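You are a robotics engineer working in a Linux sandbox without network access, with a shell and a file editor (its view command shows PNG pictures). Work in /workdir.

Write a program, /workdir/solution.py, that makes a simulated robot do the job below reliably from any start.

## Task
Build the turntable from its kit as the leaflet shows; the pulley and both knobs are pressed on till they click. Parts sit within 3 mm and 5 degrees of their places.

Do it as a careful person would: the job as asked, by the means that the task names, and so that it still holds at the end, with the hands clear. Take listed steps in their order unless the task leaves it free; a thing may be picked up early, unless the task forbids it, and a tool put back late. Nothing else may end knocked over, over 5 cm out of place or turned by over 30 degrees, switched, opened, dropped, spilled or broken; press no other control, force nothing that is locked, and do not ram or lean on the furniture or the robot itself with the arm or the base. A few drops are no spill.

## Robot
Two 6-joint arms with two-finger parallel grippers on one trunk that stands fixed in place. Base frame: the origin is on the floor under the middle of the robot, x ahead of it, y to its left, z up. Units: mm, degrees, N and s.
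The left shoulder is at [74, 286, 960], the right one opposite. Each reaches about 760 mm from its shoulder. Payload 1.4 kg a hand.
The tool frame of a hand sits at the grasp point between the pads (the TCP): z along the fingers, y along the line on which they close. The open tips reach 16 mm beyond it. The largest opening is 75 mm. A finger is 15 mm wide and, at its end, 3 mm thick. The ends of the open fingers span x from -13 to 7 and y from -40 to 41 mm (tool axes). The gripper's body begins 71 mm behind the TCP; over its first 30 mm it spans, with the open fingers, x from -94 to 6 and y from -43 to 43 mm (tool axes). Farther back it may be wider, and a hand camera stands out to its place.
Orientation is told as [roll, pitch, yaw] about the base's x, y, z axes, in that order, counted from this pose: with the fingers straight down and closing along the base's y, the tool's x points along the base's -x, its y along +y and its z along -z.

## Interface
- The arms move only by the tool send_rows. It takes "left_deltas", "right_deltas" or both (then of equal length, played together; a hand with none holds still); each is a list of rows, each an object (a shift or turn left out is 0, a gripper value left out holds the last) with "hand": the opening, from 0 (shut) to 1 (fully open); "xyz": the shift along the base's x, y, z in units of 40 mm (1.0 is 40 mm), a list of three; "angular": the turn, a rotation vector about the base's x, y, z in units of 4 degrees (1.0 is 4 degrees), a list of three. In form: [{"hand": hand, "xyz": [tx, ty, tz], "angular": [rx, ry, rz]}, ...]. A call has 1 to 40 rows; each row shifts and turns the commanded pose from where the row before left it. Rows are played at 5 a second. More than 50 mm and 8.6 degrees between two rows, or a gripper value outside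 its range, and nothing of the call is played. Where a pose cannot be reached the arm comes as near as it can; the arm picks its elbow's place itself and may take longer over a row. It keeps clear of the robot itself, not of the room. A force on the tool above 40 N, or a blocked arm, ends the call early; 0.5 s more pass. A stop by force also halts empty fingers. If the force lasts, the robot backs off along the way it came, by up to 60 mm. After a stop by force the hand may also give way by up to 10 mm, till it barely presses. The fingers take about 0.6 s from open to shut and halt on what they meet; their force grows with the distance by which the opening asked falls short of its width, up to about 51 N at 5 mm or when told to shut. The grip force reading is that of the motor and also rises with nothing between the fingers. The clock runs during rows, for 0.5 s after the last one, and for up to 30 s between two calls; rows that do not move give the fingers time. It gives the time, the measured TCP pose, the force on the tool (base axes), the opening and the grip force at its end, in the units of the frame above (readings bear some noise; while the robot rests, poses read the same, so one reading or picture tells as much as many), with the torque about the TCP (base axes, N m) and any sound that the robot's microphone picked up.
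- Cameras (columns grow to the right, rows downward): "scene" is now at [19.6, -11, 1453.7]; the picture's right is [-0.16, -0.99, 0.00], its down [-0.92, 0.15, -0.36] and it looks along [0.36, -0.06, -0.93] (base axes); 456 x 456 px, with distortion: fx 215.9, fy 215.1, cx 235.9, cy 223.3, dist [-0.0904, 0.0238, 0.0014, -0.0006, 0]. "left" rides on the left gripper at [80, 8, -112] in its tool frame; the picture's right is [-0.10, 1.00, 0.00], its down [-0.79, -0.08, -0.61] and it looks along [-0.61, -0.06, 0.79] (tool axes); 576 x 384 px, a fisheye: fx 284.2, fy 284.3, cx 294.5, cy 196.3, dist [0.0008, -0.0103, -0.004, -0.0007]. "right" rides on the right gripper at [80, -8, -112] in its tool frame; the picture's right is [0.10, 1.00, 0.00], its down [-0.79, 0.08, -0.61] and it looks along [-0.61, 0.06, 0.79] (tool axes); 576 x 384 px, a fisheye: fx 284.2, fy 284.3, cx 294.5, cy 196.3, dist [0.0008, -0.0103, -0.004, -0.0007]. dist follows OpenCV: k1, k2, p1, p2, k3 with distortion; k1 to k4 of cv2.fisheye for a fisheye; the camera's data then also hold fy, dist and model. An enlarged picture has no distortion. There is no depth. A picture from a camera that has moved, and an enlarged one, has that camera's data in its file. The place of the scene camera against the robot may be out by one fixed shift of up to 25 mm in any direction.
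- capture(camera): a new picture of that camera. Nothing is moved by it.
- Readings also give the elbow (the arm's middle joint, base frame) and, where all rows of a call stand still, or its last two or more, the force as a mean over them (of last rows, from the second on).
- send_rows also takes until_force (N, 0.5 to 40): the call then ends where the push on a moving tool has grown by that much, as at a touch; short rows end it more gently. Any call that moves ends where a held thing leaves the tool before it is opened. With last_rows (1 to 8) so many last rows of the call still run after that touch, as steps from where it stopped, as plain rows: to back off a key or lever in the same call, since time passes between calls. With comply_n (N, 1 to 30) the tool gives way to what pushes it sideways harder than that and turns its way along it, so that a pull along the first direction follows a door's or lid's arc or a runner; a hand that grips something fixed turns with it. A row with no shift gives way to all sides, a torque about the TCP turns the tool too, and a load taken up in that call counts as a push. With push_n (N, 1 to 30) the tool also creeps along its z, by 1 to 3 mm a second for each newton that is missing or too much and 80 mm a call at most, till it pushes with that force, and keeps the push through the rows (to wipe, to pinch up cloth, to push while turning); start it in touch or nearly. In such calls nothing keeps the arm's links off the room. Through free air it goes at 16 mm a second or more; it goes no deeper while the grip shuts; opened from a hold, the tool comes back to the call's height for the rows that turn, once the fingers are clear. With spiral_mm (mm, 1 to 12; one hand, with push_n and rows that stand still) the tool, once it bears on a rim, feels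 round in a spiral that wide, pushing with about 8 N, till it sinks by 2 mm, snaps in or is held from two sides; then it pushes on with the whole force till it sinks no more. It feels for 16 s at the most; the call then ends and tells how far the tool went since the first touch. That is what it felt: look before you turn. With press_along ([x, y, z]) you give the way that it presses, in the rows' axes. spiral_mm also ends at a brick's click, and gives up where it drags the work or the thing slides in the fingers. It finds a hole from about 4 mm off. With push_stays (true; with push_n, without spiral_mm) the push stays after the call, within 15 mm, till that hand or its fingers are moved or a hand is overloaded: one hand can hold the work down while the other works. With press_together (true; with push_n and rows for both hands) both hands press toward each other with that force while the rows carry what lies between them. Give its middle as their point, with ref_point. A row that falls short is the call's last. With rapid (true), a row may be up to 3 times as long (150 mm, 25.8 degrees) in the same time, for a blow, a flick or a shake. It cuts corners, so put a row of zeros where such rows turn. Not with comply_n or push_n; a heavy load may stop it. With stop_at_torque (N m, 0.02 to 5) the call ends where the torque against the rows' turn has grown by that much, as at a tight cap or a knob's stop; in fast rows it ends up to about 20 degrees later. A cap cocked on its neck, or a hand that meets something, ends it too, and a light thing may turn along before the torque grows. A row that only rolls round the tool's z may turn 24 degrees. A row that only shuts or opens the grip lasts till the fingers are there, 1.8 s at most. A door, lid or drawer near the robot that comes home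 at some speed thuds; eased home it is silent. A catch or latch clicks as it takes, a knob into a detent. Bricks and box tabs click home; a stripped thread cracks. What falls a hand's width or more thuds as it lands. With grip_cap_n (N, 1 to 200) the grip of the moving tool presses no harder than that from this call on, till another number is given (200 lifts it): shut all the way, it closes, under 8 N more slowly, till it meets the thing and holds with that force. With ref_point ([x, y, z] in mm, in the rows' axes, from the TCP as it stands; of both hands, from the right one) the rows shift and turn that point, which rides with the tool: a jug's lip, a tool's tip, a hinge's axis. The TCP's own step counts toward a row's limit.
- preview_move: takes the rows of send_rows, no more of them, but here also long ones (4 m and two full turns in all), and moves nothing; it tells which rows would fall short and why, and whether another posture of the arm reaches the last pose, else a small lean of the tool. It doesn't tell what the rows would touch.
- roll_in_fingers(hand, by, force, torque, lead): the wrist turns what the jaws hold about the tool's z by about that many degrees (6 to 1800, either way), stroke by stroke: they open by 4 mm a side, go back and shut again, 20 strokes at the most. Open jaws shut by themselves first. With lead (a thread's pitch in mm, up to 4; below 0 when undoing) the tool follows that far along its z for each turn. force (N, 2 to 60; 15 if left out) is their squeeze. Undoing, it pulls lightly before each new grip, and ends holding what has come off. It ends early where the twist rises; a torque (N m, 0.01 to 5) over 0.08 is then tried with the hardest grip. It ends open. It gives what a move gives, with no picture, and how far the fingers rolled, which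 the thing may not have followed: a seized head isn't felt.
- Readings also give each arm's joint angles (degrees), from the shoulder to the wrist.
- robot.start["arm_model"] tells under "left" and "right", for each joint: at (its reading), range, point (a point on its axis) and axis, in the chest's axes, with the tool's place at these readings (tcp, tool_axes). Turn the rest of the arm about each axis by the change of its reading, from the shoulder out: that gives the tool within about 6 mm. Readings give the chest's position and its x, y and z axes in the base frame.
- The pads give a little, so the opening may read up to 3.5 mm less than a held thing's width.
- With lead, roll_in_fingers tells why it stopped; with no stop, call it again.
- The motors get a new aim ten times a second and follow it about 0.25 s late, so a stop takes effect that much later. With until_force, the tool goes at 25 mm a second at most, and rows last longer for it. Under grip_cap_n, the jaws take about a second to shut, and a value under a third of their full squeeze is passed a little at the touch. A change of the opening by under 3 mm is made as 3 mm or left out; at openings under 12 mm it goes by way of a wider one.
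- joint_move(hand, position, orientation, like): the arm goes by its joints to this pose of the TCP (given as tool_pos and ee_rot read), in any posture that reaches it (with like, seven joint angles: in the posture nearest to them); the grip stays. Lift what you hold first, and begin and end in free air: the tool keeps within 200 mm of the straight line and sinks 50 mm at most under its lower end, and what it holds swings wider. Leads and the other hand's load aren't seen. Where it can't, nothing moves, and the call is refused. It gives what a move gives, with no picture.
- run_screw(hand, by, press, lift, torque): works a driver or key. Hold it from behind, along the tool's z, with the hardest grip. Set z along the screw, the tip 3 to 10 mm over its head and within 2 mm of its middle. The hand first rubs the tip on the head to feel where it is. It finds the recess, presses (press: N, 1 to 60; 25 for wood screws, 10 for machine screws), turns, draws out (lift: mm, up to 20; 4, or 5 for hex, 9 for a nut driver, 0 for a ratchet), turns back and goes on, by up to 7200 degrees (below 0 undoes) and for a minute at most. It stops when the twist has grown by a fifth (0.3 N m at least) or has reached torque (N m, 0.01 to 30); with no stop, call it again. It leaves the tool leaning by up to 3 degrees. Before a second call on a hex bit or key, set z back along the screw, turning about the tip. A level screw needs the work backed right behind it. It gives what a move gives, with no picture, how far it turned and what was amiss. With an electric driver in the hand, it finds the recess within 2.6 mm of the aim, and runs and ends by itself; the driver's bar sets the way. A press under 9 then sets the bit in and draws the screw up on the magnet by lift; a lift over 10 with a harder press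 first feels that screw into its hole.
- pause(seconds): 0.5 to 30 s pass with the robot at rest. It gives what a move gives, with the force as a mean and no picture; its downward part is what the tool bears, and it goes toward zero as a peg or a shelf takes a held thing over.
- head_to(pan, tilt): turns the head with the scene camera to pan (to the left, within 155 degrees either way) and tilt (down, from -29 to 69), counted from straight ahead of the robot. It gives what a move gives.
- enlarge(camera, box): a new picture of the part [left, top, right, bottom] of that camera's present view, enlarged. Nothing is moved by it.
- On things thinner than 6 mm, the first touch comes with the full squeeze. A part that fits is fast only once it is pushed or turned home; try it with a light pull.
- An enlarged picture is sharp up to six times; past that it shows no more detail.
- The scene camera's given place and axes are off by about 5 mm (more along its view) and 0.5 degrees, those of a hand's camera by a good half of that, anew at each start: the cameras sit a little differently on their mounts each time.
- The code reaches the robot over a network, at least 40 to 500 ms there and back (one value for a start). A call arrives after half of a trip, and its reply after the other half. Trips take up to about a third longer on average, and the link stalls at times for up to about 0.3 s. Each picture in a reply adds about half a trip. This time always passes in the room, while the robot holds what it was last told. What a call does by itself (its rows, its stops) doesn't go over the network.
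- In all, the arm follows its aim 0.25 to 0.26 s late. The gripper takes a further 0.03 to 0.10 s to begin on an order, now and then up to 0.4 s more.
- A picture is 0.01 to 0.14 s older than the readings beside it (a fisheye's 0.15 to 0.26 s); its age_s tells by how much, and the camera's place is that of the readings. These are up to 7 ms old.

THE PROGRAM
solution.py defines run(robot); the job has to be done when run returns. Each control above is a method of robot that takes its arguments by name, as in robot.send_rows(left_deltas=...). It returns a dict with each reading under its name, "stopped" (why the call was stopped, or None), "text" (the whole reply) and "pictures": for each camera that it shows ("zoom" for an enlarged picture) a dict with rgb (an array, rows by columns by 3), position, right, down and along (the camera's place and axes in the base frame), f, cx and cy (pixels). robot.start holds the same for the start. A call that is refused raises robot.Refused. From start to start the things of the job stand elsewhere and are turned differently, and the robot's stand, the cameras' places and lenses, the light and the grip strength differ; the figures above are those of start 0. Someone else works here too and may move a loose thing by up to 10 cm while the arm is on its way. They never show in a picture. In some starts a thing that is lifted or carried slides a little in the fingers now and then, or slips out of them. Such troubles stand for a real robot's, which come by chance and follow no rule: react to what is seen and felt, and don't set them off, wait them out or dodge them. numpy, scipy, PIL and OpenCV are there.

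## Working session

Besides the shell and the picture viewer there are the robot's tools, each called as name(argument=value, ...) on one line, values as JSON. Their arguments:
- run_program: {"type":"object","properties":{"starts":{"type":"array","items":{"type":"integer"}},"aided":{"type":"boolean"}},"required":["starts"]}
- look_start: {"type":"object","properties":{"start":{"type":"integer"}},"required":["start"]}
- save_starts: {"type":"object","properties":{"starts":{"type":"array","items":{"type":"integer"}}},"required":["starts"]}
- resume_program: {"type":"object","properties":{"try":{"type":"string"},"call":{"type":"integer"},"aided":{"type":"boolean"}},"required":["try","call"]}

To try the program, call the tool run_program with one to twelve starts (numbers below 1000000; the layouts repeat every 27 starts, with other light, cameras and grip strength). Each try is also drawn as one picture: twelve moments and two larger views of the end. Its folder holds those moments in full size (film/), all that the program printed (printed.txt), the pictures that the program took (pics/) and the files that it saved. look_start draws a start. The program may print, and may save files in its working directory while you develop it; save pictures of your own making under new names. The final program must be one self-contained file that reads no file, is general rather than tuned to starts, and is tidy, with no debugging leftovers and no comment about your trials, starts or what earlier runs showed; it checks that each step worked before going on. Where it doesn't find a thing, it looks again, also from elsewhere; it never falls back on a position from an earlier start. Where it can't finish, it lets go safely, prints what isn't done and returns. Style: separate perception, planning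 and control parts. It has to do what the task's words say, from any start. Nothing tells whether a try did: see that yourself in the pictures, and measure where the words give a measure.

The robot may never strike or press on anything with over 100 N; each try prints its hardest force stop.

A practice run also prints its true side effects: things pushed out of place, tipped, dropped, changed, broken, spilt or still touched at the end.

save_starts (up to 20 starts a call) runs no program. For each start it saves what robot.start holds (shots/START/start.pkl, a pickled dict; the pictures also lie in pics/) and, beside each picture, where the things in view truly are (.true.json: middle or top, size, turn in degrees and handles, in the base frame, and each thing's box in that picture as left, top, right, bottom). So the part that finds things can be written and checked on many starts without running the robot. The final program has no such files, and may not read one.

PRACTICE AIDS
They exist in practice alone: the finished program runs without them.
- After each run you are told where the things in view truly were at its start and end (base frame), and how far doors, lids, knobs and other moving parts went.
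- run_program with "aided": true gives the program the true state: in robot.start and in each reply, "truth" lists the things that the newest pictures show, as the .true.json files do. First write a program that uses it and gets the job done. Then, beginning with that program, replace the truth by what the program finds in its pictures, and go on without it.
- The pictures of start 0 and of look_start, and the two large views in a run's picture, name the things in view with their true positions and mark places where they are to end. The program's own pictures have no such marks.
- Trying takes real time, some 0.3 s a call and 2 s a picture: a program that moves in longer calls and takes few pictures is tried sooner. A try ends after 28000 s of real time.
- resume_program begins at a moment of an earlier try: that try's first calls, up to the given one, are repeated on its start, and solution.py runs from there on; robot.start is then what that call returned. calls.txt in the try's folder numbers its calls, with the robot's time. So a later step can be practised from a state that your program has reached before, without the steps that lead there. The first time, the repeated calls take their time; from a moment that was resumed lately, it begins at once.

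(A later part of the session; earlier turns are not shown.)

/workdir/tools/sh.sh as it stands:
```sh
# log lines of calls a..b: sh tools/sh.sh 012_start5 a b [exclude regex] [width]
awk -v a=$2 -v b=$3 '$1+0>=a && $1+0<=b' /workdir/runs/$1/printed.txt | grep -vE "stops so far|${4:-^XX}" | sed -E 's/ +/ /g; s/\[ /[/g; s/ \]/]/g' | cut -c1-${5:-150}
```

View /workdir/runs/018_start44/film.png

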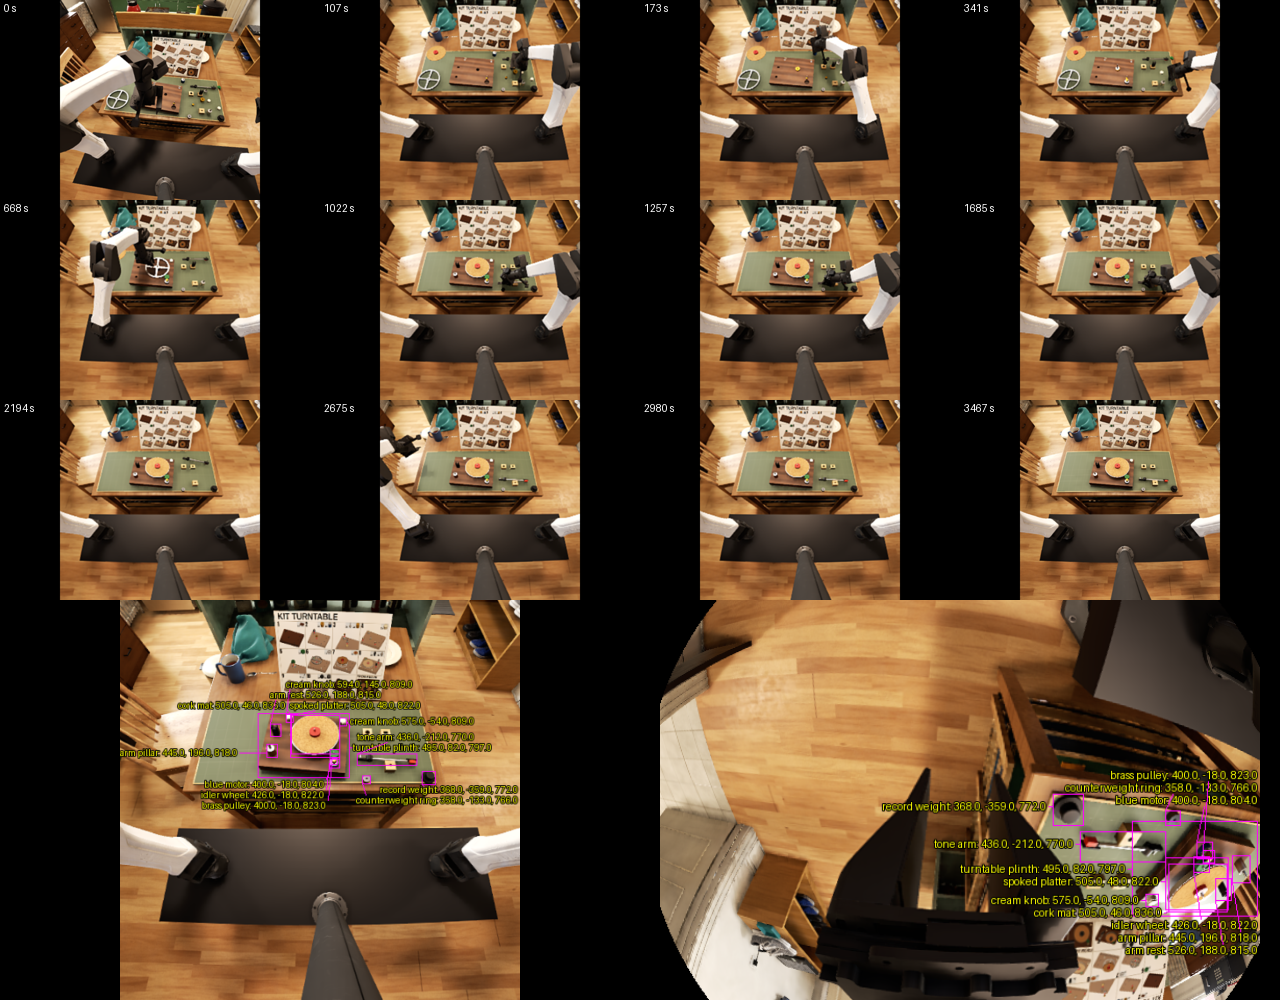

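```bash
cd /workdir && sh tools/sh.sh 018_start44 692 760 "" 170 | head -60; sh tools/sh.sh 018_start44 560 640 "loc #|survey|kinds" 170 | head -50
```

```text
 692 1181 track True #864 0.71,0.69/780 [98.4 -243. 0.] t0.0 free [98.5 -242.4 -0.2] t0.3
 693 1185 grip 21.2 50.5 [8.2 0. 18.6] ax[-39.8 -0.1]
 695 1187 loc #866 0.55,0.55/1129 [94.6 -248.9 41.3] d [-0.5 0.1 -0.8] 0.2 F [0.2 0.1 -0.7] gap 21.2
 696 1187 held #868 0.75,0.75,0.75/533 [7.4 0. 19.1] ax[-39.8 0.3] at [97. -242.8 21.9] t0.1
 696 1187 next [-129.9 -186.7 0.] t0.0 lean 40 False 0.1s
 698 1194 loc #871 0.59,0.59/937 [-130.6 -195.7 57.2] d [0.4 -0.5 0.6] 0.2 F [-0.2 -0.7 0.] gap 21.2
 700 1197 loc #873 0.59,0.60/827 [-132.3 -193.2 39.8] d [-0.1 0.6 -0.3] 0.2 F [-2.1 -1.2 0.7] gap 21.2
 702 1200 loc #875 0.57,0.57/826 [-132.4 -192.9 37.7] d [0.2 0. 0.8] 0.1 F [-0.9 0.1 3.4] gap 21.2
 704 1203 loc #877 0.59,0.59/783 [-132.3 -192.7 35.3] d [0. 0. 0.2] 0.1 F [-2.3 -0.6 3.1] gap 21.2
 706 1206 loc #879 0.57,0.57/771 [-132.3 -192.5 33.7] d [0.1 -0.4 -0.1] 0.1 F [-0.6 0.1 4.] gap 21.2
 708 1208 loc #881 0.57,0.57/778 [-132.3 -192.5 33.1] d [0.2 -0.3 0.1] 0.1 F [-0.5 0.2 4.2] gap 21.2
 710 1211 loc #883 0.58,0.58/761 [-132.2 -192.5 31.3] d [-0.4 0.1 -0.2] 0.1 F [-3. -0.3 3.5] gap 21.2
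 711 1211 held #885 0.27,0.80/545 [8.6 -0.4 17.4] ax[-46.6 1.2] at [-130.3 -188.4 12.5] t6.9
 711 1211 next [-129.9 -186.7 0.] t0.0 lean 47 False 0.1s
 713 1215 loc #887 0.52,0.52/844 [-130.7 -191.7 31.9] d [-0.1 1.2 0.] 0.2 F [-0.7 -0.5 2.2] gap 21.2
 715 1218 loc #889 0.51,0.51/847 [-130.7 -192. 32.3] d [-0.3 0.6 0.2] 0.1 F [-0.4 0.6 3.] gap 21.2
 717 1221 loc #891 0.49,0.49/850 [-130.9 -192. 32.4] d [-0. 0.2 0.2] 0.1 F [-0.1 0.7 4.5] gap 21.2
 719 1224 loc #893 0.50,0.50/848 [-130.9 -192. 32.2] d [-0. -0. -0.2] 0.1 F [-1.2 0.7 4.7] gap 21.2
 721 1227 loc #895 0.51,0.51/843 [-130.7 -192.3 32.1] d [0.1 -0.4 -0.1] 0.1 F [-0.2 0.7 1.4] gap 21.2
 723 1230 loc #897 0.49,0.49/846 [-130.8 -192.4 32.1] d [0.2 -0.3 -0.1] 0.1 F [-0.1 0.6 3.2] gap 21.2
 725 1233 loc #899 0.50,0.50/848 [-130.8 -192.5 31.9] d [0.2 -0.1 0.3] 0.1 F [-1.7 -0.1 4.] gap 21.2
 726 1233 held #901 0.36,0.65/576 [8.4 -0.2 17.6] ax[-51.9 0.8] at [-128.2 -185.7 13.8] t4.9
 726 1233 next [-129.9 -186.7 0.] t0.0 lean 52 False 0.1s
 728 1237 loc #903 0.49,0.49/785 [-138.4 -197.2 35.8] d [-0.5 0.9 -0.1] 0.2 F [-1.6 0.4 1.9] gap 21.2
 730 1240 loc #905 0.49,0.48/789 [-134. -195.8 35.9] d [0.8 -0.6 0.4] 0.1 F [-1.6 -0.3 4.6] gap 21.2
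 732 1243 loc #907 0.44,0.44/740 [-133.9 -195.6 34.4] d [0. -0.5 0.3] 0.2 F [-1.8 -0.9 5.] gap 21.2
 734 1246 loc #909 0.39,0.40/729 [-133.5 -195.3 31.4] d [0.1 -0.4 -0.2] 0.1 F [-2.2 -0.7 4.4] gap 21.2
 736 1249 loc #911 0.39,0.39/724 [-132.6 -194.3 30.7] d [-0.4 1.5 0.2] 0.2 F [-2.1 1.1 3.8] gap 21.2
 738 1252 loc #913 0.40,0.40/713 [-133.1 -194.2 30.8] d [-0.1 0.2 -0.] 0.2 F [-0.2 -0.7 5.5] gap 21.2
 740 1255 loc #915 0.40,0.40/712 [-133.1 -194.2 30.8] d [0. -0.1 0.2] 0.1 F [-1.8 0.2 5.9] gap 21.2
 741 1255 held #917 0.45,0.46,0.44,0.32,0.55/742 [10.7 0. 14.7] ax[-60.6 0.4] at [-131.3 -189.4 13.3] t8.4
 741 1255 next False False 7.7s
 743 1269 loc #922 0.48,0.48/885 [91.1 -251.5 44.6] d [-0.5 1.8 -0.1] 0.2 F [-1.4 0.9 0.1] gap 21.2
 745 1273 loc #924 0.46,0.46/695 [94. -250.3 32.3] d [0.3 0.7 0.1] 0.1 F [-3.6 0.7 0.4] gap 21.2
 747 1276 loc #926 0.45,0.45/689 [93.8 -249.3 30.1] d [-0.1 0.4 -0.8] 0.2 F [1.2 -0.1 -0.5] gap 21.2
 749 1278 loc #928 0.46,0.46/693 [94.3 -249.3 30.5] d [-0.1 0.6 0.] 0.1 F [-1.1 0. -0.4] gap 21.2
 751 1281 loc #930 0.48,0.48/683 [94.7 -250.3 29.] d [-0.1 0.3 0.1] 0.1 F [-1.9 0.1 0.4] gap 21.2
 753 1284 loc #932 0.47,0.47/683 [94.7 -250.2 29.] d [-0. 0.2 -0.] 0.0 F [-2. -0.8 0.3] gap 21.2
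 754 1284 held #934 0.58,0.54/515 [10.3 0.3 15.1] ax[-60.6 0.5] at [97.7 -242.6 12.6] t0.2
 756 1288 loc #936 0.50,0.50/671 [97.9 -251.4 27.8] d [0.2 0.1 1.8] 0.1 F [-2.4 -0.5 8.9] gap 21.2
 757 1288 held #938 0.59,0.62/514 [10. 0.3 15.5] ax[-60.6 0.4] at [101.3 -243.5 11.4] t0.2
 759 1292 loc #940 0.46,0.46/671 [100.5 -252.5 25.9] d [0.8 0.3 2.3] 0.2 F [-3.6 1.3 19.5] gap 21.2
 760 1292 held #942 0.55,0.62,0.66/511 [9. 0.1 16.4] ax[-58.4 0.] at [104.5 -243.7 9.9] t1.9
 760 1292 lower to -1.5 at [6.1 -0.8 9.9] [1.9 0.5 -3.3] F [-3.6 1.3 19.5] 
 564 954 check pillar True #727 0.74/218 [0.8 0.4 -0.5] 0.6
 564 954 leg tone arm right [8. 0. 19.1] ax[-40. 0.] lean 40 cost 12.4 b 1 7.6s
 567 971 track True #731 0.75,0.74/633 [95. -240.2 0.] t0.0 free [95.3 -239.2 -0.6] t0.2
 567 971 inspect True #730 0.75,0.75,0.74/633 tone arm [95. -240.2 0.] t0.0
 567 971 leg tone arm right [8. 0. 19.1] ax[-40. 0.] lean 40 cost 12.1 b 1 0.0s
 570 975 track True #735 0.74,0.72/777 [95. -240.4 0.] t0.0 free [95.1 -239.9 -0.2] t0.2
 573 979 track True #739 0.71,0.70/782 [94.8 -240.4 0.] t0.0 free [94.8 -240.1 -0.1] t0.2
 576 983 track True #743 0.71,0.69/789 [94.9 -240.7 -0.] t0.0 free [94.9 -240.6 -0.1] t0.2
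 579 986 track True #747 0.70,0.68/789 [94.9 -240.9 0.] t0.0 free [94.9 -240.7 -0.1] t0.3
 582 990 track True #751 0.72,0.71/782 [94.9 -240.7 0.] t0.0 free [95. -240.5 -0.1] t0.2
 583 993 grip 21.2 51.4 [8.2 -0. 19.1] ax[-39.8 0.]
 586 996 held #755 0.75,0.76/526 [8.5 0.1 20.] ax[-40. 0.1] at [96.2 -240. 26.1] t0.1
 586 996 next [-129.9 -186.7 0.] t0.0 lean 40 False 0.1s
 601 1020 held #771 0.79,0.67/556 [9.7 -0.3 18.3] ax[-46.1 1.1] at [-129.1 -188.3 13.3] t6.0
 601 1020 next [-129.9 -186.7 0.] t0.0 lean 46 False 0.1s
 616 1042 held #787 0.33,0.45,0.71/613 [10.6 -0.2 16.5] ax[-52.9 1.4] at [-129.9 -188. 13.2] t6.6
 616 1042 next [-129.9 -186.7 0.] t0.0 lean 53 False 0.1s
 631 1063 held #804 0.49,0.46,0.42,0.26,0.58/656 [11.8 0. 14.9] ax[-60.9 0.5] at [-131.2 -188.8 12.7] t8.3
 631 1063 next False False 6.8s
```

```bash
cd /workdir && cat src/c_shapes.py src/e_fit.py
```

```text
# ============================================================================
# Shapes: things are built of rods and blocks
# ============================================================================

class Solid:
    """A block, or a rod along its frame's z, with the holes that are cut into it."""

    def __init__(self, frame, half, material, radii=None, holes=(), rims=(True, True), fillet=0.0):
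        self.frame, self.half, self.material = frame, np.array(half, float), material
        self.radii, self.holes, self.rims, self.fillet = radii, holes, rims, fillet
        self._fixed = {}

    def local(self, points):
        return (points - self.frame[:3, 3]) @ self.frame[:3, :3]

    def crossing(self, eye, rays, grow=0.0):
        """Where rays from the eye enter and leave the solid; they miss it if they leave first."""
        origin, rays, half = self.local(eye), rays @ self.frame[:3, :3], self.half + grow
        steps = np.where(np.abs(rays) < 1e-9, 1e-9, rays)
        a, b = (-half - origin) / steps, (half - origin) / steps
        enter, leave = np.minimum(a, b), np.maximum(a, b)
        if self.radii is None:
            return enter.max(-1), leave.min(-1)
        square = np.maximum(rays[:, 0] ** 2 + rays[:, 1] ** 2, 1e-12)
        middle = -(rays[:, :2] @ origin[:2]) / square
        spread = middle ** 2 - (origin[:2] @ origin[:2] - half[0] ** 2) / square
        spread = np.where(spread > 0, np.sqrt(np.abs(spread)), -1.0)
        return np.maximum(enter[:, 2], middle - spread), np.minimum(leave[:, 2], middle + spread)

    def first_hit(self, eye, rays, grow=0.0):
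        """How far along each ray the solid is met, and whether that is inside one of its holes."""
        enter, leave = self.crossing(eye, rays, grow)
        in_hole = np.zeros(len(rays), bool)
        for hole in self.holes:
            a, b = hole.crossing(eye, rays, -grow if grow < 0 else 0.0)
            through = (a <= enter + 3 * abs(grow) + 1e-6) & (enter < b) & (a < b)
            enter = np.where(through, b, enter)
            in_hole |= through
        return np.where((enter < leave - 1e-6) & (enter > 0), enter, np.inf), in_hole

    def distance(self, points):
        """Signed distance of points from the solid."""
        p = np.abs(self.local(points))
        if self.radii is None:
            out = p - self.half
        else:
            out = np.stack([np.hypot(p[..., 0], p[..., 1]) - max(self.radii), p[..., 2] - self.half[2]], -1)
        result = np.sqrt((np.maximum(out, 0) ** 2).sum(-1)) + np.minimum(out.max(-1), 0)
        for hole in self.holes:
            if hole.radii is not None and hole.radii[0] > 30:
                result = np.maximum(result, hole.radii[0] - np.hypot(p[..., 0], p[..., 1]))
        return result

    def edges(self, eye, spacing, is_hole=False):
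        """Runs of points with their tangents: the solid's creases, and its outline from the eye."""
        if spacing not in self._fixed:
            self._fixed[spacing] = [self._placed(run) for run in self._creases(spacing)]
        runs = list(self._fixed[spacing])
        if self.radii is not None and not is_hole:
            runs += [self._placed(run) for run in self._outline(self.local(eye), spacing)]
        if self.fillet:
            runs.append(self._placed(self._rounded_rim(self.local(eye), spacing)))
        for hole in self.holes:
            runs += hole.edges(eye, spacing, True)
        return runs

    def _placed(self, run):
        return apply(self.frame, run[0]), run[1] @ self.frame[:3, :3].T

    def _creases(self, spacing):
        a, b, c = self.half
        ends = [k for k in (0, 1) if self.rims[k]]
        if self.radii is not None:
            return [circle_run(self.radii[k], (-c, c)[k], spacing) for k in ends]
        corners = [(-a, -b), (a, -b), (a, b), (-a, b)]
        runs = [line_run(corners[i - 1] + ((-c, c)[k],), corners[i] + ((-c, c)[k],), spacing)
                for k in ends for i in range(4)]
        if self.material:
            runs += [line_run(corner + (-c,), corner + (c,), spacing) for corner in corners]
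        return runs

    def _rounded_rim(self, eye, spacing):
        """Where the rounded top of a rod shows an edge; the points are drawn out of the solid, toward the eye."""
        points, tangents = circle_run(self.radii[1] - self.fillet, self.half[2] - self.fillet, spacing)
        out, sight = np.cross(tangents, Z), unit(eye - points)
        normals = unit(np.abs(sight[:, 2:]) * out + np.abs((sight * out).sum(1, keepdims=True)) * Z)
        return points + self.fillet * (normals + sight), tangents

    def _outline(self, eye, spacing):
        (low, high), c = self.radii, self.half[2]
        level = low + (high - low) * (eye[2] + c) / (2 * c)
        reach = np.hypot(eye[0], eye[1])
        if abs(level) >= reach:
            return []
        runs = []
        for side in (-1, 1):
            angle = np.arctan2(eye[1], eye[0]) + side * np.arccos(level / reach)
            out = np.array([np.cos(angle), np.sin(angle), 0])
            runs.append(line_run(out * low - c * Z, out * high + c * Z, spacing))
        return runs


def line_run(a, b, spacing):
    a, b = np.array(a, float), np.array(b, float)
    count = max(1, int(round(norm(b - a) / spacing)))
    return a + np.outer((np.arange(count) + 0.5) / count, b - a), np.tile(unit(b - a), (count, 1))


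def circle_run(radius, height, spacing):
    angles = np.linspace(0, 2 * np.pi, max(10, int(2 * np.pi * radius / spacing)), endpoint=False)
    c, s = np.cos(angles), np.sin(angles)
    return np.stack([radius * c, radius * s, 0 * c + height], 1), np.stack([-s, c, 0 * c], 1)


def rod(width, low, high, material, top=None, at=(0, 0), holes=(), rims=(True, True), frame=np.eye(4), fillet=0.0):
    """An upright rod; with top, a cone that ends with that width; with fillet, its upper rim is rounded."""
    radii = (width / 2, (width if top is None else top) / 2)
    half = (min(radii), min(radii), (high - low) / 2)
    return Solid(frame @ pose(None, (*at, (low + high) / 2)), half, material, radii, holes, rims, fillet)


def block(size, low, high, material, at=(0, 0), holes=(), rims=(True, True), frame=np.eye(4)):
    half = (size[0] / 2, size[1] / 2, (high - low) / 2)
    return Solid(frame @ pose(None, (*at, (low + high) / 2)), half, material, None, holes, rims)


def bore(width, low, high, at=(0, 0), rims=(True, True)):
    return rod(width, low, high, None, at=at, rims=rims)


TOP, BOTTOM, NEITHER = (False, True), (True, False), (False, False)


class Shape:
    """Solids, and the borders and thin bright lines that are printed on them."""

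    def __init__(self, solids, borders=(), lines=()):
        self.solids, self.borders, self.lines = solids, borders, lines
        self.skin = np.concatenate([apply(s.frame, self.rim_points(s)) for s in solids])
        self.core = np.concatenate([apply(s.frame, np.multiply(self.rim_points(s), share))
                                    for s in solids for share in (0.1, 0.7)])
        self.middle = (self.skin.min(0) + self.skin.max(0)) / 2
        self.radius = float(np.linalg.norm(self.skin - self.middle, axis=1).max())

    @cached_property
    def hull(self):
        """Points all over the shape, so close together that no pin passes between them."""
        points = np.concatenate([run[0] for solid in self.solids for run in solid.edges(900 * (X + Z), 8)])
        if self.radius > 60:
            points = np.vstack([points, lattice(self.skin.min(0)[:2], self.skin.max(0)[:2], 14).reshape(-1, 3)])
        points = points[self.distance(points) < 3]
        return points[np.unique(np.rint(points / 5), axis=0, return_index=True)[1]]

    @staticmethod
    def rim_points(solid):
        a, b, c = solid.half
        if solid.radii is None:
            return [(x, y, z) for x in (-a, a) for y in (-b, b) for z in (-c, c)]
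        return np.concatenate([circle_run(r, z, np.pi * r / 8.01)[0] for r, z in zip(solid.radii, (-c, c))])

    def distance(self, points):
        return np.min([solid.distance(points) for solid in self.solids], 0)

    def hides(self, eye, points, grow=-0.06):
        reach = np.linalg.norm(points - eye, axis=1)
        rays = (points - eye) / reach[:, None]
        along = rays @ (self.middle - eye)
        near = np.flatnonzero(norm(self.middle - eye) ** 2 - along ** 2 < (self.radius + 2) ** 2)
        hidden = np.zeros(len(points), bool)
        for solid in self.solids if len(near) else ():
            hidden[near] |= solid.first_hit(eye, rays[near], grow)[0] < reach[near]
        return hidden

    def edges(self, eye, spacing):
        """Points and tangents of the edges that show from the eye, and which of them are thin lines."""
        runs = [run for solid in self.solids for run in solid.edges(eye, spacing)]
        runs += [line_run(a, b, spacing) for a, b in self.borders]
        steps = sum(len(run[0]) for run in runs)
        runs += [line_run(a, b, 2 * spacing) for a, b in self.lines]
        points, tangents = (np.concatenate(column) for column in zip(*runs))
        shown = ~self.hides(eye, points)
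        return points[shown], tangents[shown], (np.arange(len(points)) >= steps)[shown]

    def faces(self, eye, count):
        """About that many points of the surface that shows from the eye, and their materials."""
        rng = np.random.default_rng(0)
        sizes = np.array([np.prod(np.sort(solid.half)[1:]) for solid in self.solids])
        aims = [apply(solid.frame, rng.uniform(-1, 1, (int(n), 3)) * solid.half)
                for solid, n in zip(self.solids, np.ceil(3 * count * sizes / sizes.sum()))]
        rays = unit(rng.permutation(np.concatenate(aims)) - eye)
        reach, in_hole = (np.array(column) for column in zip(*[s.first_hit(eye, rays, -0.7) for s in self.solids]))
        first = reach.argmin(0)
        keep = np.flatnonzero(np.isfinite(reach.min(0)) & ~in_hole[first, np.arange(len(rays))])[:count]
        return eye + rays[keep] * reach.min(0)[keep, None], [self.solids[k].material for k in first[keep]]


# ============================================================================
# Perception: fitting shapes to the edges in pictures
# ============================================================================

class Thing:
    """A shape at a pose."""

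    def __init__(self, shape, where, name=None):
        self.shape, self.pose, self.name = shape, where, name
        self.seen_from, self.confirmed = None, False

    @property
    def middle(self):
        return apply(self.pose, self.shape.middle)

    @property
    def top(self):
        return apply(self.pose, self.shape.skin)[:, 2].max()

    @property
    def bottom(self):
        return apply(self.pose, self.shape.skin)[:, 2].min()

    def moved(self, motion):
        return Thing(self.shape, motion @ self.pose, self.name)

    def hides(self, eye, points, grow):
        back = inverse(self.pose)
        return self.shape.hides(apply(back, eye), apply(back, points), grow)

    def distance(self, points):
        return self.shape.distance(apply(inverse(self.pose), points))


class Outline:
    """The edges of some things that show in a view, as points with their normals in the picture."""

    def __init__(self, view, things, others=(), step=5.0):
        columns = []
        for thing in things:
            eye = apply(inverse(thing.pose), view.eye)
            spacing = step * max(norm(eye - thing.shape.middle), 100) / view.focal[0]
            spacing = 2 ** (round(2 * np.log2(max(spacing, thing.shape.radius / 130))) / 2)
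            points, tangents, thin = thing.shape.edges(eye, spacing)
            points, tangents = apply(thing.pose, points), tangents @ thing.pose[:3, :3].T
            pixels, rays = view.project(points), unit(points - view.eye)
            grazing = thin & (rays[:, 2] > -0.25)
            keep = np.flatnonzero(view.holds(pixels, 3) & (rays @ view.pose[:3, 2] > 0.53) & ~grazing)
            if thing.shape.radius > 150:
                keep = keep[np.unique(np.floor(pixels[keep] / (0.7 * step)) @ (1, 1e4), return_index=True)[1]]
            for other in [*things, *others]:
                if other is not thing and len(keep):
                    keep = keep[~other.hides(view.eye, points[keep], -0.3)]
            if view.covered is not None and len(keep):
                keep = keep[~view.covered(view, points[keep])]
            columns.append((points[keep], tangents[keep], thin[keep]))
        self.view = view
        self.points, tangents, self.thin = (np.concatenate(column) for column in zip(*columns))
        self.pixels = view.project(self.points)
        self.normals = unit(view.project(self.points + 0.05 * tangents) - self.pixels)[:, ::-1] * (1, -1)

    def slopes(self, pivot):
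        """How far each edge moves across itself for a shift (mm) and a turn (degrees) about the pivot."""
        shift = np.stack([((self.view.project(self.points + 0.01 * axis) - self.pixels) * self.normals).sum(1)
                          for axis in (X, Y, Z)], 1) / 0.01
        return np.hstack([shift, np.radians(np.cross(self.points - pivot, shift))])

    def matches(self, reach, count):
        """The strongest edges of the picture across each point: their offsets and how sure they are."""
        offsets = np.arange(-reach - 1, reach + 2)
        pixels = self.pixels[:, None] + offsets[None, :, None] * self.normals[:, None]
        power = self.view.edge_strength(pixels, self.normals[:, None])
        if self.thin.any():
            power[self.thin] = self.view.edge_strength(pixels[self.thin], self.normals[self.thin, None], True)
        level = np.sqrt(power * self.view.holds(pixels, 1))
        before, here, after = level[:, :-2], level[:, 1:-1], level[:, 2:]
        peaks = np.where((here > before) & (here >= after), here, 0)
        places = offsets[1:-1] + 0.5 * (after - before) / np.maximum(2 * here - before - after, 1e-6)
        best = np.argsort(-peaks, axis=1)[:, :count]
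        peaks, places = np.take_along_axis(peaks, best, 1), np.take_along_axis(places, best, 1)
        return np.where(peaks > 0, places, 0), peaks ** 2 / (peaks ** 2 + 1)

    def support(self, slack=1.0):
        """For each point, how well the picture bears its edge out, from 0 to 1."""
        places, trust = self.matches(int(2 * slack + 1), 2)
        return (trust * np.exp(-0.5 * (places / slack) ** 2)).max(1, initial=0)


def twist(values, pivot):
    """The motion for a shift (mm) and a turn (degrees) about a pivot."""
    return shifted(turned_about(np.eye(4), turn_by(np.radians(values[3:])), pivot), values[:3])


def spread(shift, tilt, lift=None, spin=None, axes=np.eye(3)):
    """How far a pose may be off (mm, degrees); lift and spin are along and about the third of the axes."""
    sizes = [shift, shift, shift if lift is None else lift, tilt, tilt, tilt if spin is None else spin]
    return np.kron(np.eye(2), axes) * sizes


def across(doubt, ray):
    """The doubt without any shift along the ray."""
    return np.vstack([doubt[:3] - np.outer(ray, ray) @ doubt[:3], doubt[3:]])


class Fit:
    """The rigid motion of some things that makes their edges meet those of the views best."""

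    ALIKE = 10      # so many neighbouring edge points err alike, and count as one

    def __init__(self, views, things, doubt, others=(), pivot=None, tries=1500, step=5.0, slack=1.0):
        self.pivot = things[0].middle if pivot is None else pivot
        self.motion, self.score, self.count, self.error = np.eye(4), 0.0, 0, doubt @ doubt.T
        state = np.zeros(doubt.shape[1])
        for stage in range(0 if tries else 1, 4):
            self.outlines = [Outline(view, [t.moved(self.motion) for t in things], others, step) for view in views]
            self.count = sum(len(o.points) for o in self.outlines)
            if self.count < 8:
                return
            if stage == 3:
                break
            slopes = [o.slopes(apply(self.motion, self.pivot)) @ doubt for o in self.outlines]
            sways = [np.linalg.norm(s, axis=1) for s in slopes]
            if stage == 0:
                found = [o.matches(int(np.clip(2.5 * np.median(s) if len(s) else 0, 5, 70)), 7)
                         for o, s in zip(self.outlines, sways)]
            else:
                found = [o.matches(7 if stage == 1 else 3, 3) for o in self.outlines]
            slopes, sways = np.vstack(slopes), np.concatenate(sways)
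            places, trust = (np.vstack(column) for column in zip(*found))
            places = places + (slopes @ state)[:, None]
            if stage == 0:
                state = self._search(slopes, places, trust, np.maximum(0.16 * sways, 1.2), tries)
            else:
                widths = (2.4, 1.7, 1.2, 1.2) if stage == 1 else (1.2, 0.9, 0.8, 0.8)
                state, firmness = self._settle(state, slopes, places, trust, np.outer(widths, np.ones(len(sways))))
                self.error = doubt @ np.linalg.inv(firmness) @ doubt.T
            self.motion = twist(doubt @ state, self.pivot)
        self.support = np.concatenate([o.support(slack) for o in self.outlines])
        self.score = float(self.support.mean())

    def _search(self, slopes, places, trust, width, tries):
        """Try many motions on a part of the edges, and settle the most promising of them."""
        some = np.arange(len(slopes))[::max(1, len(slopes) // 300)]
        states = np.random.default_rng(0).normal(size=(tries, slopes.shape[1])) * np.linspace(0, 1.7, tries)[:, None] ** 0.5
        grid = np.arange(-72, 73, dtype=np.float32)
        gaps = (grid - places[some, :, None].astype(np.float32)) / width[some, None, None].astype(np.float32)
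        table = (trust[some, :, None] / (1 + gaps * gaps)).max(1)
        cells = np.clip(np.rint(states @ slopes[some].T) + 72, 0, 144).astype(int)
        merits = table[np.arange(len(some)), cells].mean(1)
        widths = [np.maximum(width * share, 1.0) for share in (1.3, 1, 1, 0.7, 0.5, 0.35, 0.25, 0.17, 0.1)]
        best, best_merit = None, -np.inf
        for _ in range(5):
            first = states[np.argmax(merits)]
            merits[np.median(np.abs((states - first) @ slopes[some[::6]].T) / width[some[::6]], axis=1) < 1] = -1
            state = self._settle(first, slopes[some], places[some], trust[some], [w[some] for w in widths])[0]
            gaps = (places - (slopes @ state)[:, None]) / np.maximum(0.25 * width, 1.0)[:, None]
            merit = (trust * np.exp(-0.5 * gaps ** 2)).max(1).mean() - 0.002 * state @ state
            if merit > best_merit:
                best, best_merit = state, merit
        return best

    @staticmethod
    def _settle(state, slopes, places, trust, widths):
        """Least squares with soft matches that are narrowed step by step."""
        for width in widths:
            gaps = places - (slopes @ state)[:, None]
            shares = trust * np.exp(-0.5 * (gaps / width[:, None]) ** 2)
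            shares = shares / (Fit.ALIKE * (shares.sum(1) + 0.25) * (0.7 * width) ** 2)[:, None]
            firmness = slopes.T @ (slopes * shares.sum(1)[:, None]) + np.eye(len(state))
            state = state + np.linalg.solve(firmness, slopes.T @ (shares * gaps).sum(1) - state)
        return state, firmness


def locate_camera(views, things, doubt, pivot, others=(), **options):
    """Correct the pose of views from one camera by things whose places are known."""
    fit = Fit(views, things, doubt, others, pivot, **options)
    for view in views:
        view.pose = inverse(fit.motion) @ view.pose
    return fit
```

```bash
cd /workdir && sh tools/sh.sh 018_start38 10 135 "loc #|kinds|held #|lower" 260 | head -40; echo; sh tools/sh.sh 018_start47 255 345 "loc #|kinds|held #|lower|survey" 170 | head -50
```

```text
 14 11 survey True 42s [-20. 0.1 0.] t0.0 -90.0 mat [174 346 8] t0 0.84; idler [-106 -203 6] t2 0.87; platter [-90 300 7] t0 0.79; weight [-161 -397 13] t1 0.83; spindle [19 -446 25] t1 0.79; tone arm [101 -303 12] t1 0.70; ring [131 -167 7] t1 0.78; motor [-1
 17 53 mount #0 0.82/915 [78.6 8.4 -113.2]
 21 58 mount #3 0.85/914 [78.3 8.2 -113.3]
 28 81 mount #8 0.83/927 [83.8 -7. -113.]
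 32 86 mount #11 0.86/912 [83.7 -6.9 -113.1]
 39 110 SEARCH [106. 45. 26.] 7s MISSING ['bearing']
 43 135 SEARCH [46. -99. 26.] 9s MISSING ['bearing']
 46 150 SEARCH [-74. -339. 6.] 9s MISSING ['bearing']
 49 164 SEARCH [118. -315. 6.] 9s MISSING ['bearing']
 53 184 SEARCH [-110. -159. 26.] 8s MISSING ['bearing']
 56 203 SEARCH [-2. -429. 6.] 8s MISSING ['bearing']
 60 225 SEARCH [70. 201. 26.] 10s MISSING ['bearing']
 63 241 SEARCH [4. 345. 6.] 5s MISSING ['bearing']
 66 252 SEARCH [172. -87. 6.] 7s bearing [234 -11 7] t66 0.51 MISSING []
 66 252 leg bearing left [-22.6 -0. 17.7] ax[70. 0.] lean 136 cost inf b 0 0.0s
 66 252 SETBACK the bearing can't be gripped where it seems to be
 80 275 survey True 37s [-20.1 0.1 0.] t0.0 -90.0 mat [174 346 8] t0 0.91; idler [-106 -203 6] t2 0.92; platter [-90 300 7] t0 0.84; weight [-161 -397 13] t1 0.89; ring [131 -167 7] t1 0.84; tone arm [101 -303 12] t1 0.74; spindle [19 -446 25] t1 0.82; knob [-
 83 316 SEARCH [-134. 21. 26.] 0s bearing [-182 108 15] t1 0.82 MISSING []
 83 316 leg bearing left [-0. -0. 38.] ax[0. 0.] lean 1 cost 2.6 b 0 0.4s
 88 337 track True #39 0.75,0.71/301 [-180.8 108.4 0.] t0.0 free [-181.1 108.5 0.9] t0.3
 88 337 inspect True #38 0.75,0.75,0.71/301 bearing [-180.8 108.4 0.] t0.0
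 88 337 leg bearing right [-0. -0. 38.] ax[0. 0.] lean 0 cost 2.3 b 0 0.4s
 93 360 track True #44 0.81,0.79/305 [-180.9 108.5 0.] t0.0 free [-181. 108.4 0.4] t0.2
 93 360 inspect True #43 0.81,0.81,0.79/305 bearing [-180.9 108.5 0.] t0.0
 93 360 leg bearing right [-0. -0. 38.] ax[0. 0.] lean 0 cost 2.3 b 0 0.4s
 96 364 track True #48 0.82,0.81/313 [-180.8 108.5 0.] t0.0 free [-180.9 108.5 0.3] t0.0
 99 367 track True #52 0.79,0.78/316 [-180.7 108.5 0.] t0.0 free [-180.9 108.4 0.2] t0.1
 100 370 grip 31.0 55.9 [-0.6 -0.1 38.2] ax[-0. 0.1]
 103 372 next [-32.1 35.1 22.] t0.0 lean 0 True 0.0s
 109 379 seat #64 0.80/30 [-32. 35.2 22.] [0. 0.1]
 112 383 lined [0.4 -0.1 0.9] [0.1 0. -0.1] 2
 125 398 check bearing True #79 0.77/395 [-0.1 0.4 0.2] 0.3
 125 398 leg motor left [7.8 -0. 38.5] ax[-15. 0.] lean 16 cost 4.0 b 0 0.4s
 130 422 track True #83 0.65,0.59/357 [-167.9 -93.3 0.] t0.0 free [-167.9 -93.1 -0.6] t1.4
 130 422 inspect True #82 0.65,0.65,0.59/357 motor [-167.9 -93.3 0.] t0.0
 130 422 leg motor left [10.3 -0. 37.7] ax[-20. 0.] lean 20 cost 3.5 b 0 0.5s
 135 429 track True #89 0.68,0.66/490 [-167.9 -93.2 0.] t0.0 free [-167.9 -93.2 -0.3] t0.5

 257 410 track True #492 0.74,0.75/185 [-198. -211. -3.4] t28.2 free [-198.1 -210.8 -3.1] t28.2
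 257 410 inspect True #352 0.55,0.65,0.57,0.55,0.54,0.54,0.61,0.52,0.48,0.54,0.31,0.41,0.14,0.15,0.15,0.17,0.12,0.12,0.10,0.12,0.15,0.15,0.18,0.18,0.19,0.20,0.19,0.21,0.1
 257 410 leg knob left [-4.4 -0. 21.7] ax[20. 0.] lean 11 cost 2.2 b 0 0.2s
 262 422 track True #498 0.51,0.51/293 [-198.6 -213.2 -2.9] t30.8 free [-198.7 -211.7 -1.3] t30.7
 265 424 track True #502 0.43,0.43/299 [-199.3 -214.2 -2.1] t35.3 free [-199.5 -213.7 -1.5] t35.1
 268 426 track False #506 0.41,0.39/305 [-199.3 -214.2 -2.1] t35.3 free [-200. -215. -0.8] t38.6
 268 426 SETBACK the knob is no longer where it was
 283 442 leg knob left [2.8 0. 20.1] ax[-15. 0.] lean 14 cost 3.0 b 0 0.2s
 283 442 leg knob right [9.5 -0. 15.] ax[-60. 0.] lean 33 cost 5.9 b 0 0.0s
 287 468 track True #666 0.79,0.73/239 [-195. -205.3 -2.9] t30.9 free [-194.5 -205. -1.7] t31.1
 287 468 inspect True #510 0.39,0.79,0.67,0.66,0.50,0.53,0.26,0.25,0.24,0.35,0.32,0.32,0.38,0.37,0.26,0.31,0.38,0.37,0.32,0.32,0.37,0.37,0.13,0.14,0.15,0.19,0.11,0.13,0.1
 287 468 leg knob left [4.6 0. 19.5] ax[-25. 0.] lean 10 cost 3.0 b 0 0.2s
 290 477 track True #670 0.79,0.70/336 [-194.7 -205.1 -2.] t30.7 free [-194.7 -205.1 -2.] t30.7
 293 480 track True #674 0.76,0.70/336 [-195. -205.3 -2.9] t30.5 free [-194.6 -205.1 -2.2] t30.7
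 296 481 track True #678 0.76,0.70/335 [-195.1 -205.3 -3.] t30.3 free [-194.7 -205.1 -2.2] t30.6
 297 483 grip 22.8 55.1 [5.3 -0. 19.6] ax[-24.8 0.2]
 300 485 next [-76.6 174.8 41.7] t0.0 lean 25 True 0.0s
 306 496 seat #690 0.78/167 [-76.5 175.1 41.7] [0.1 0.2]
 312 501 lined [0.1 0.2 -0.5] [0. 0.1 0.1] 4
 317 507 !! snap
 324 513 check knob True #710 0.77/335 [-0.8 0.3 1.3] 0.1
 324 513 leg knob right [9.5 -0. 15.] ax[-60. 0.] lean 33 cost 5.9 b 0 0.0s
 329 531 track True #853 0.54,0.54/254 [175. -300.9 7.4] t38.2 free [174.6 -301. 7.7] t38.2
 329 531 inspect True #713 0.06,0.52,0.54,0.54,0.28,0.37,0.37,0.38,0.22,0.24,0.04,0.04,0.02,0.02,0.02,0.02,0.03,0.03,0.02,0.02,0.02,0.02,0.02,0.02,0.02,0.02,0.13,0.13,0.0
 329 531 leg knob right [12.2 0. 13.9] ax[-70. 0.] lean 33 cost 7.6 b 0 0.0s
 332 543 track True #857 0.53,0.54/360 [174.2 -301.5 6.6] t33.6 free [175.1 -301.1 6.1] t33.7
 335 546 track False #861 0.13,0.13/398 [174.2 -301.5 6.6] t33.6 free [173.7 -300.4 6.5] t32.0
 335 546 SETBACK the knob is no longer where it was
```

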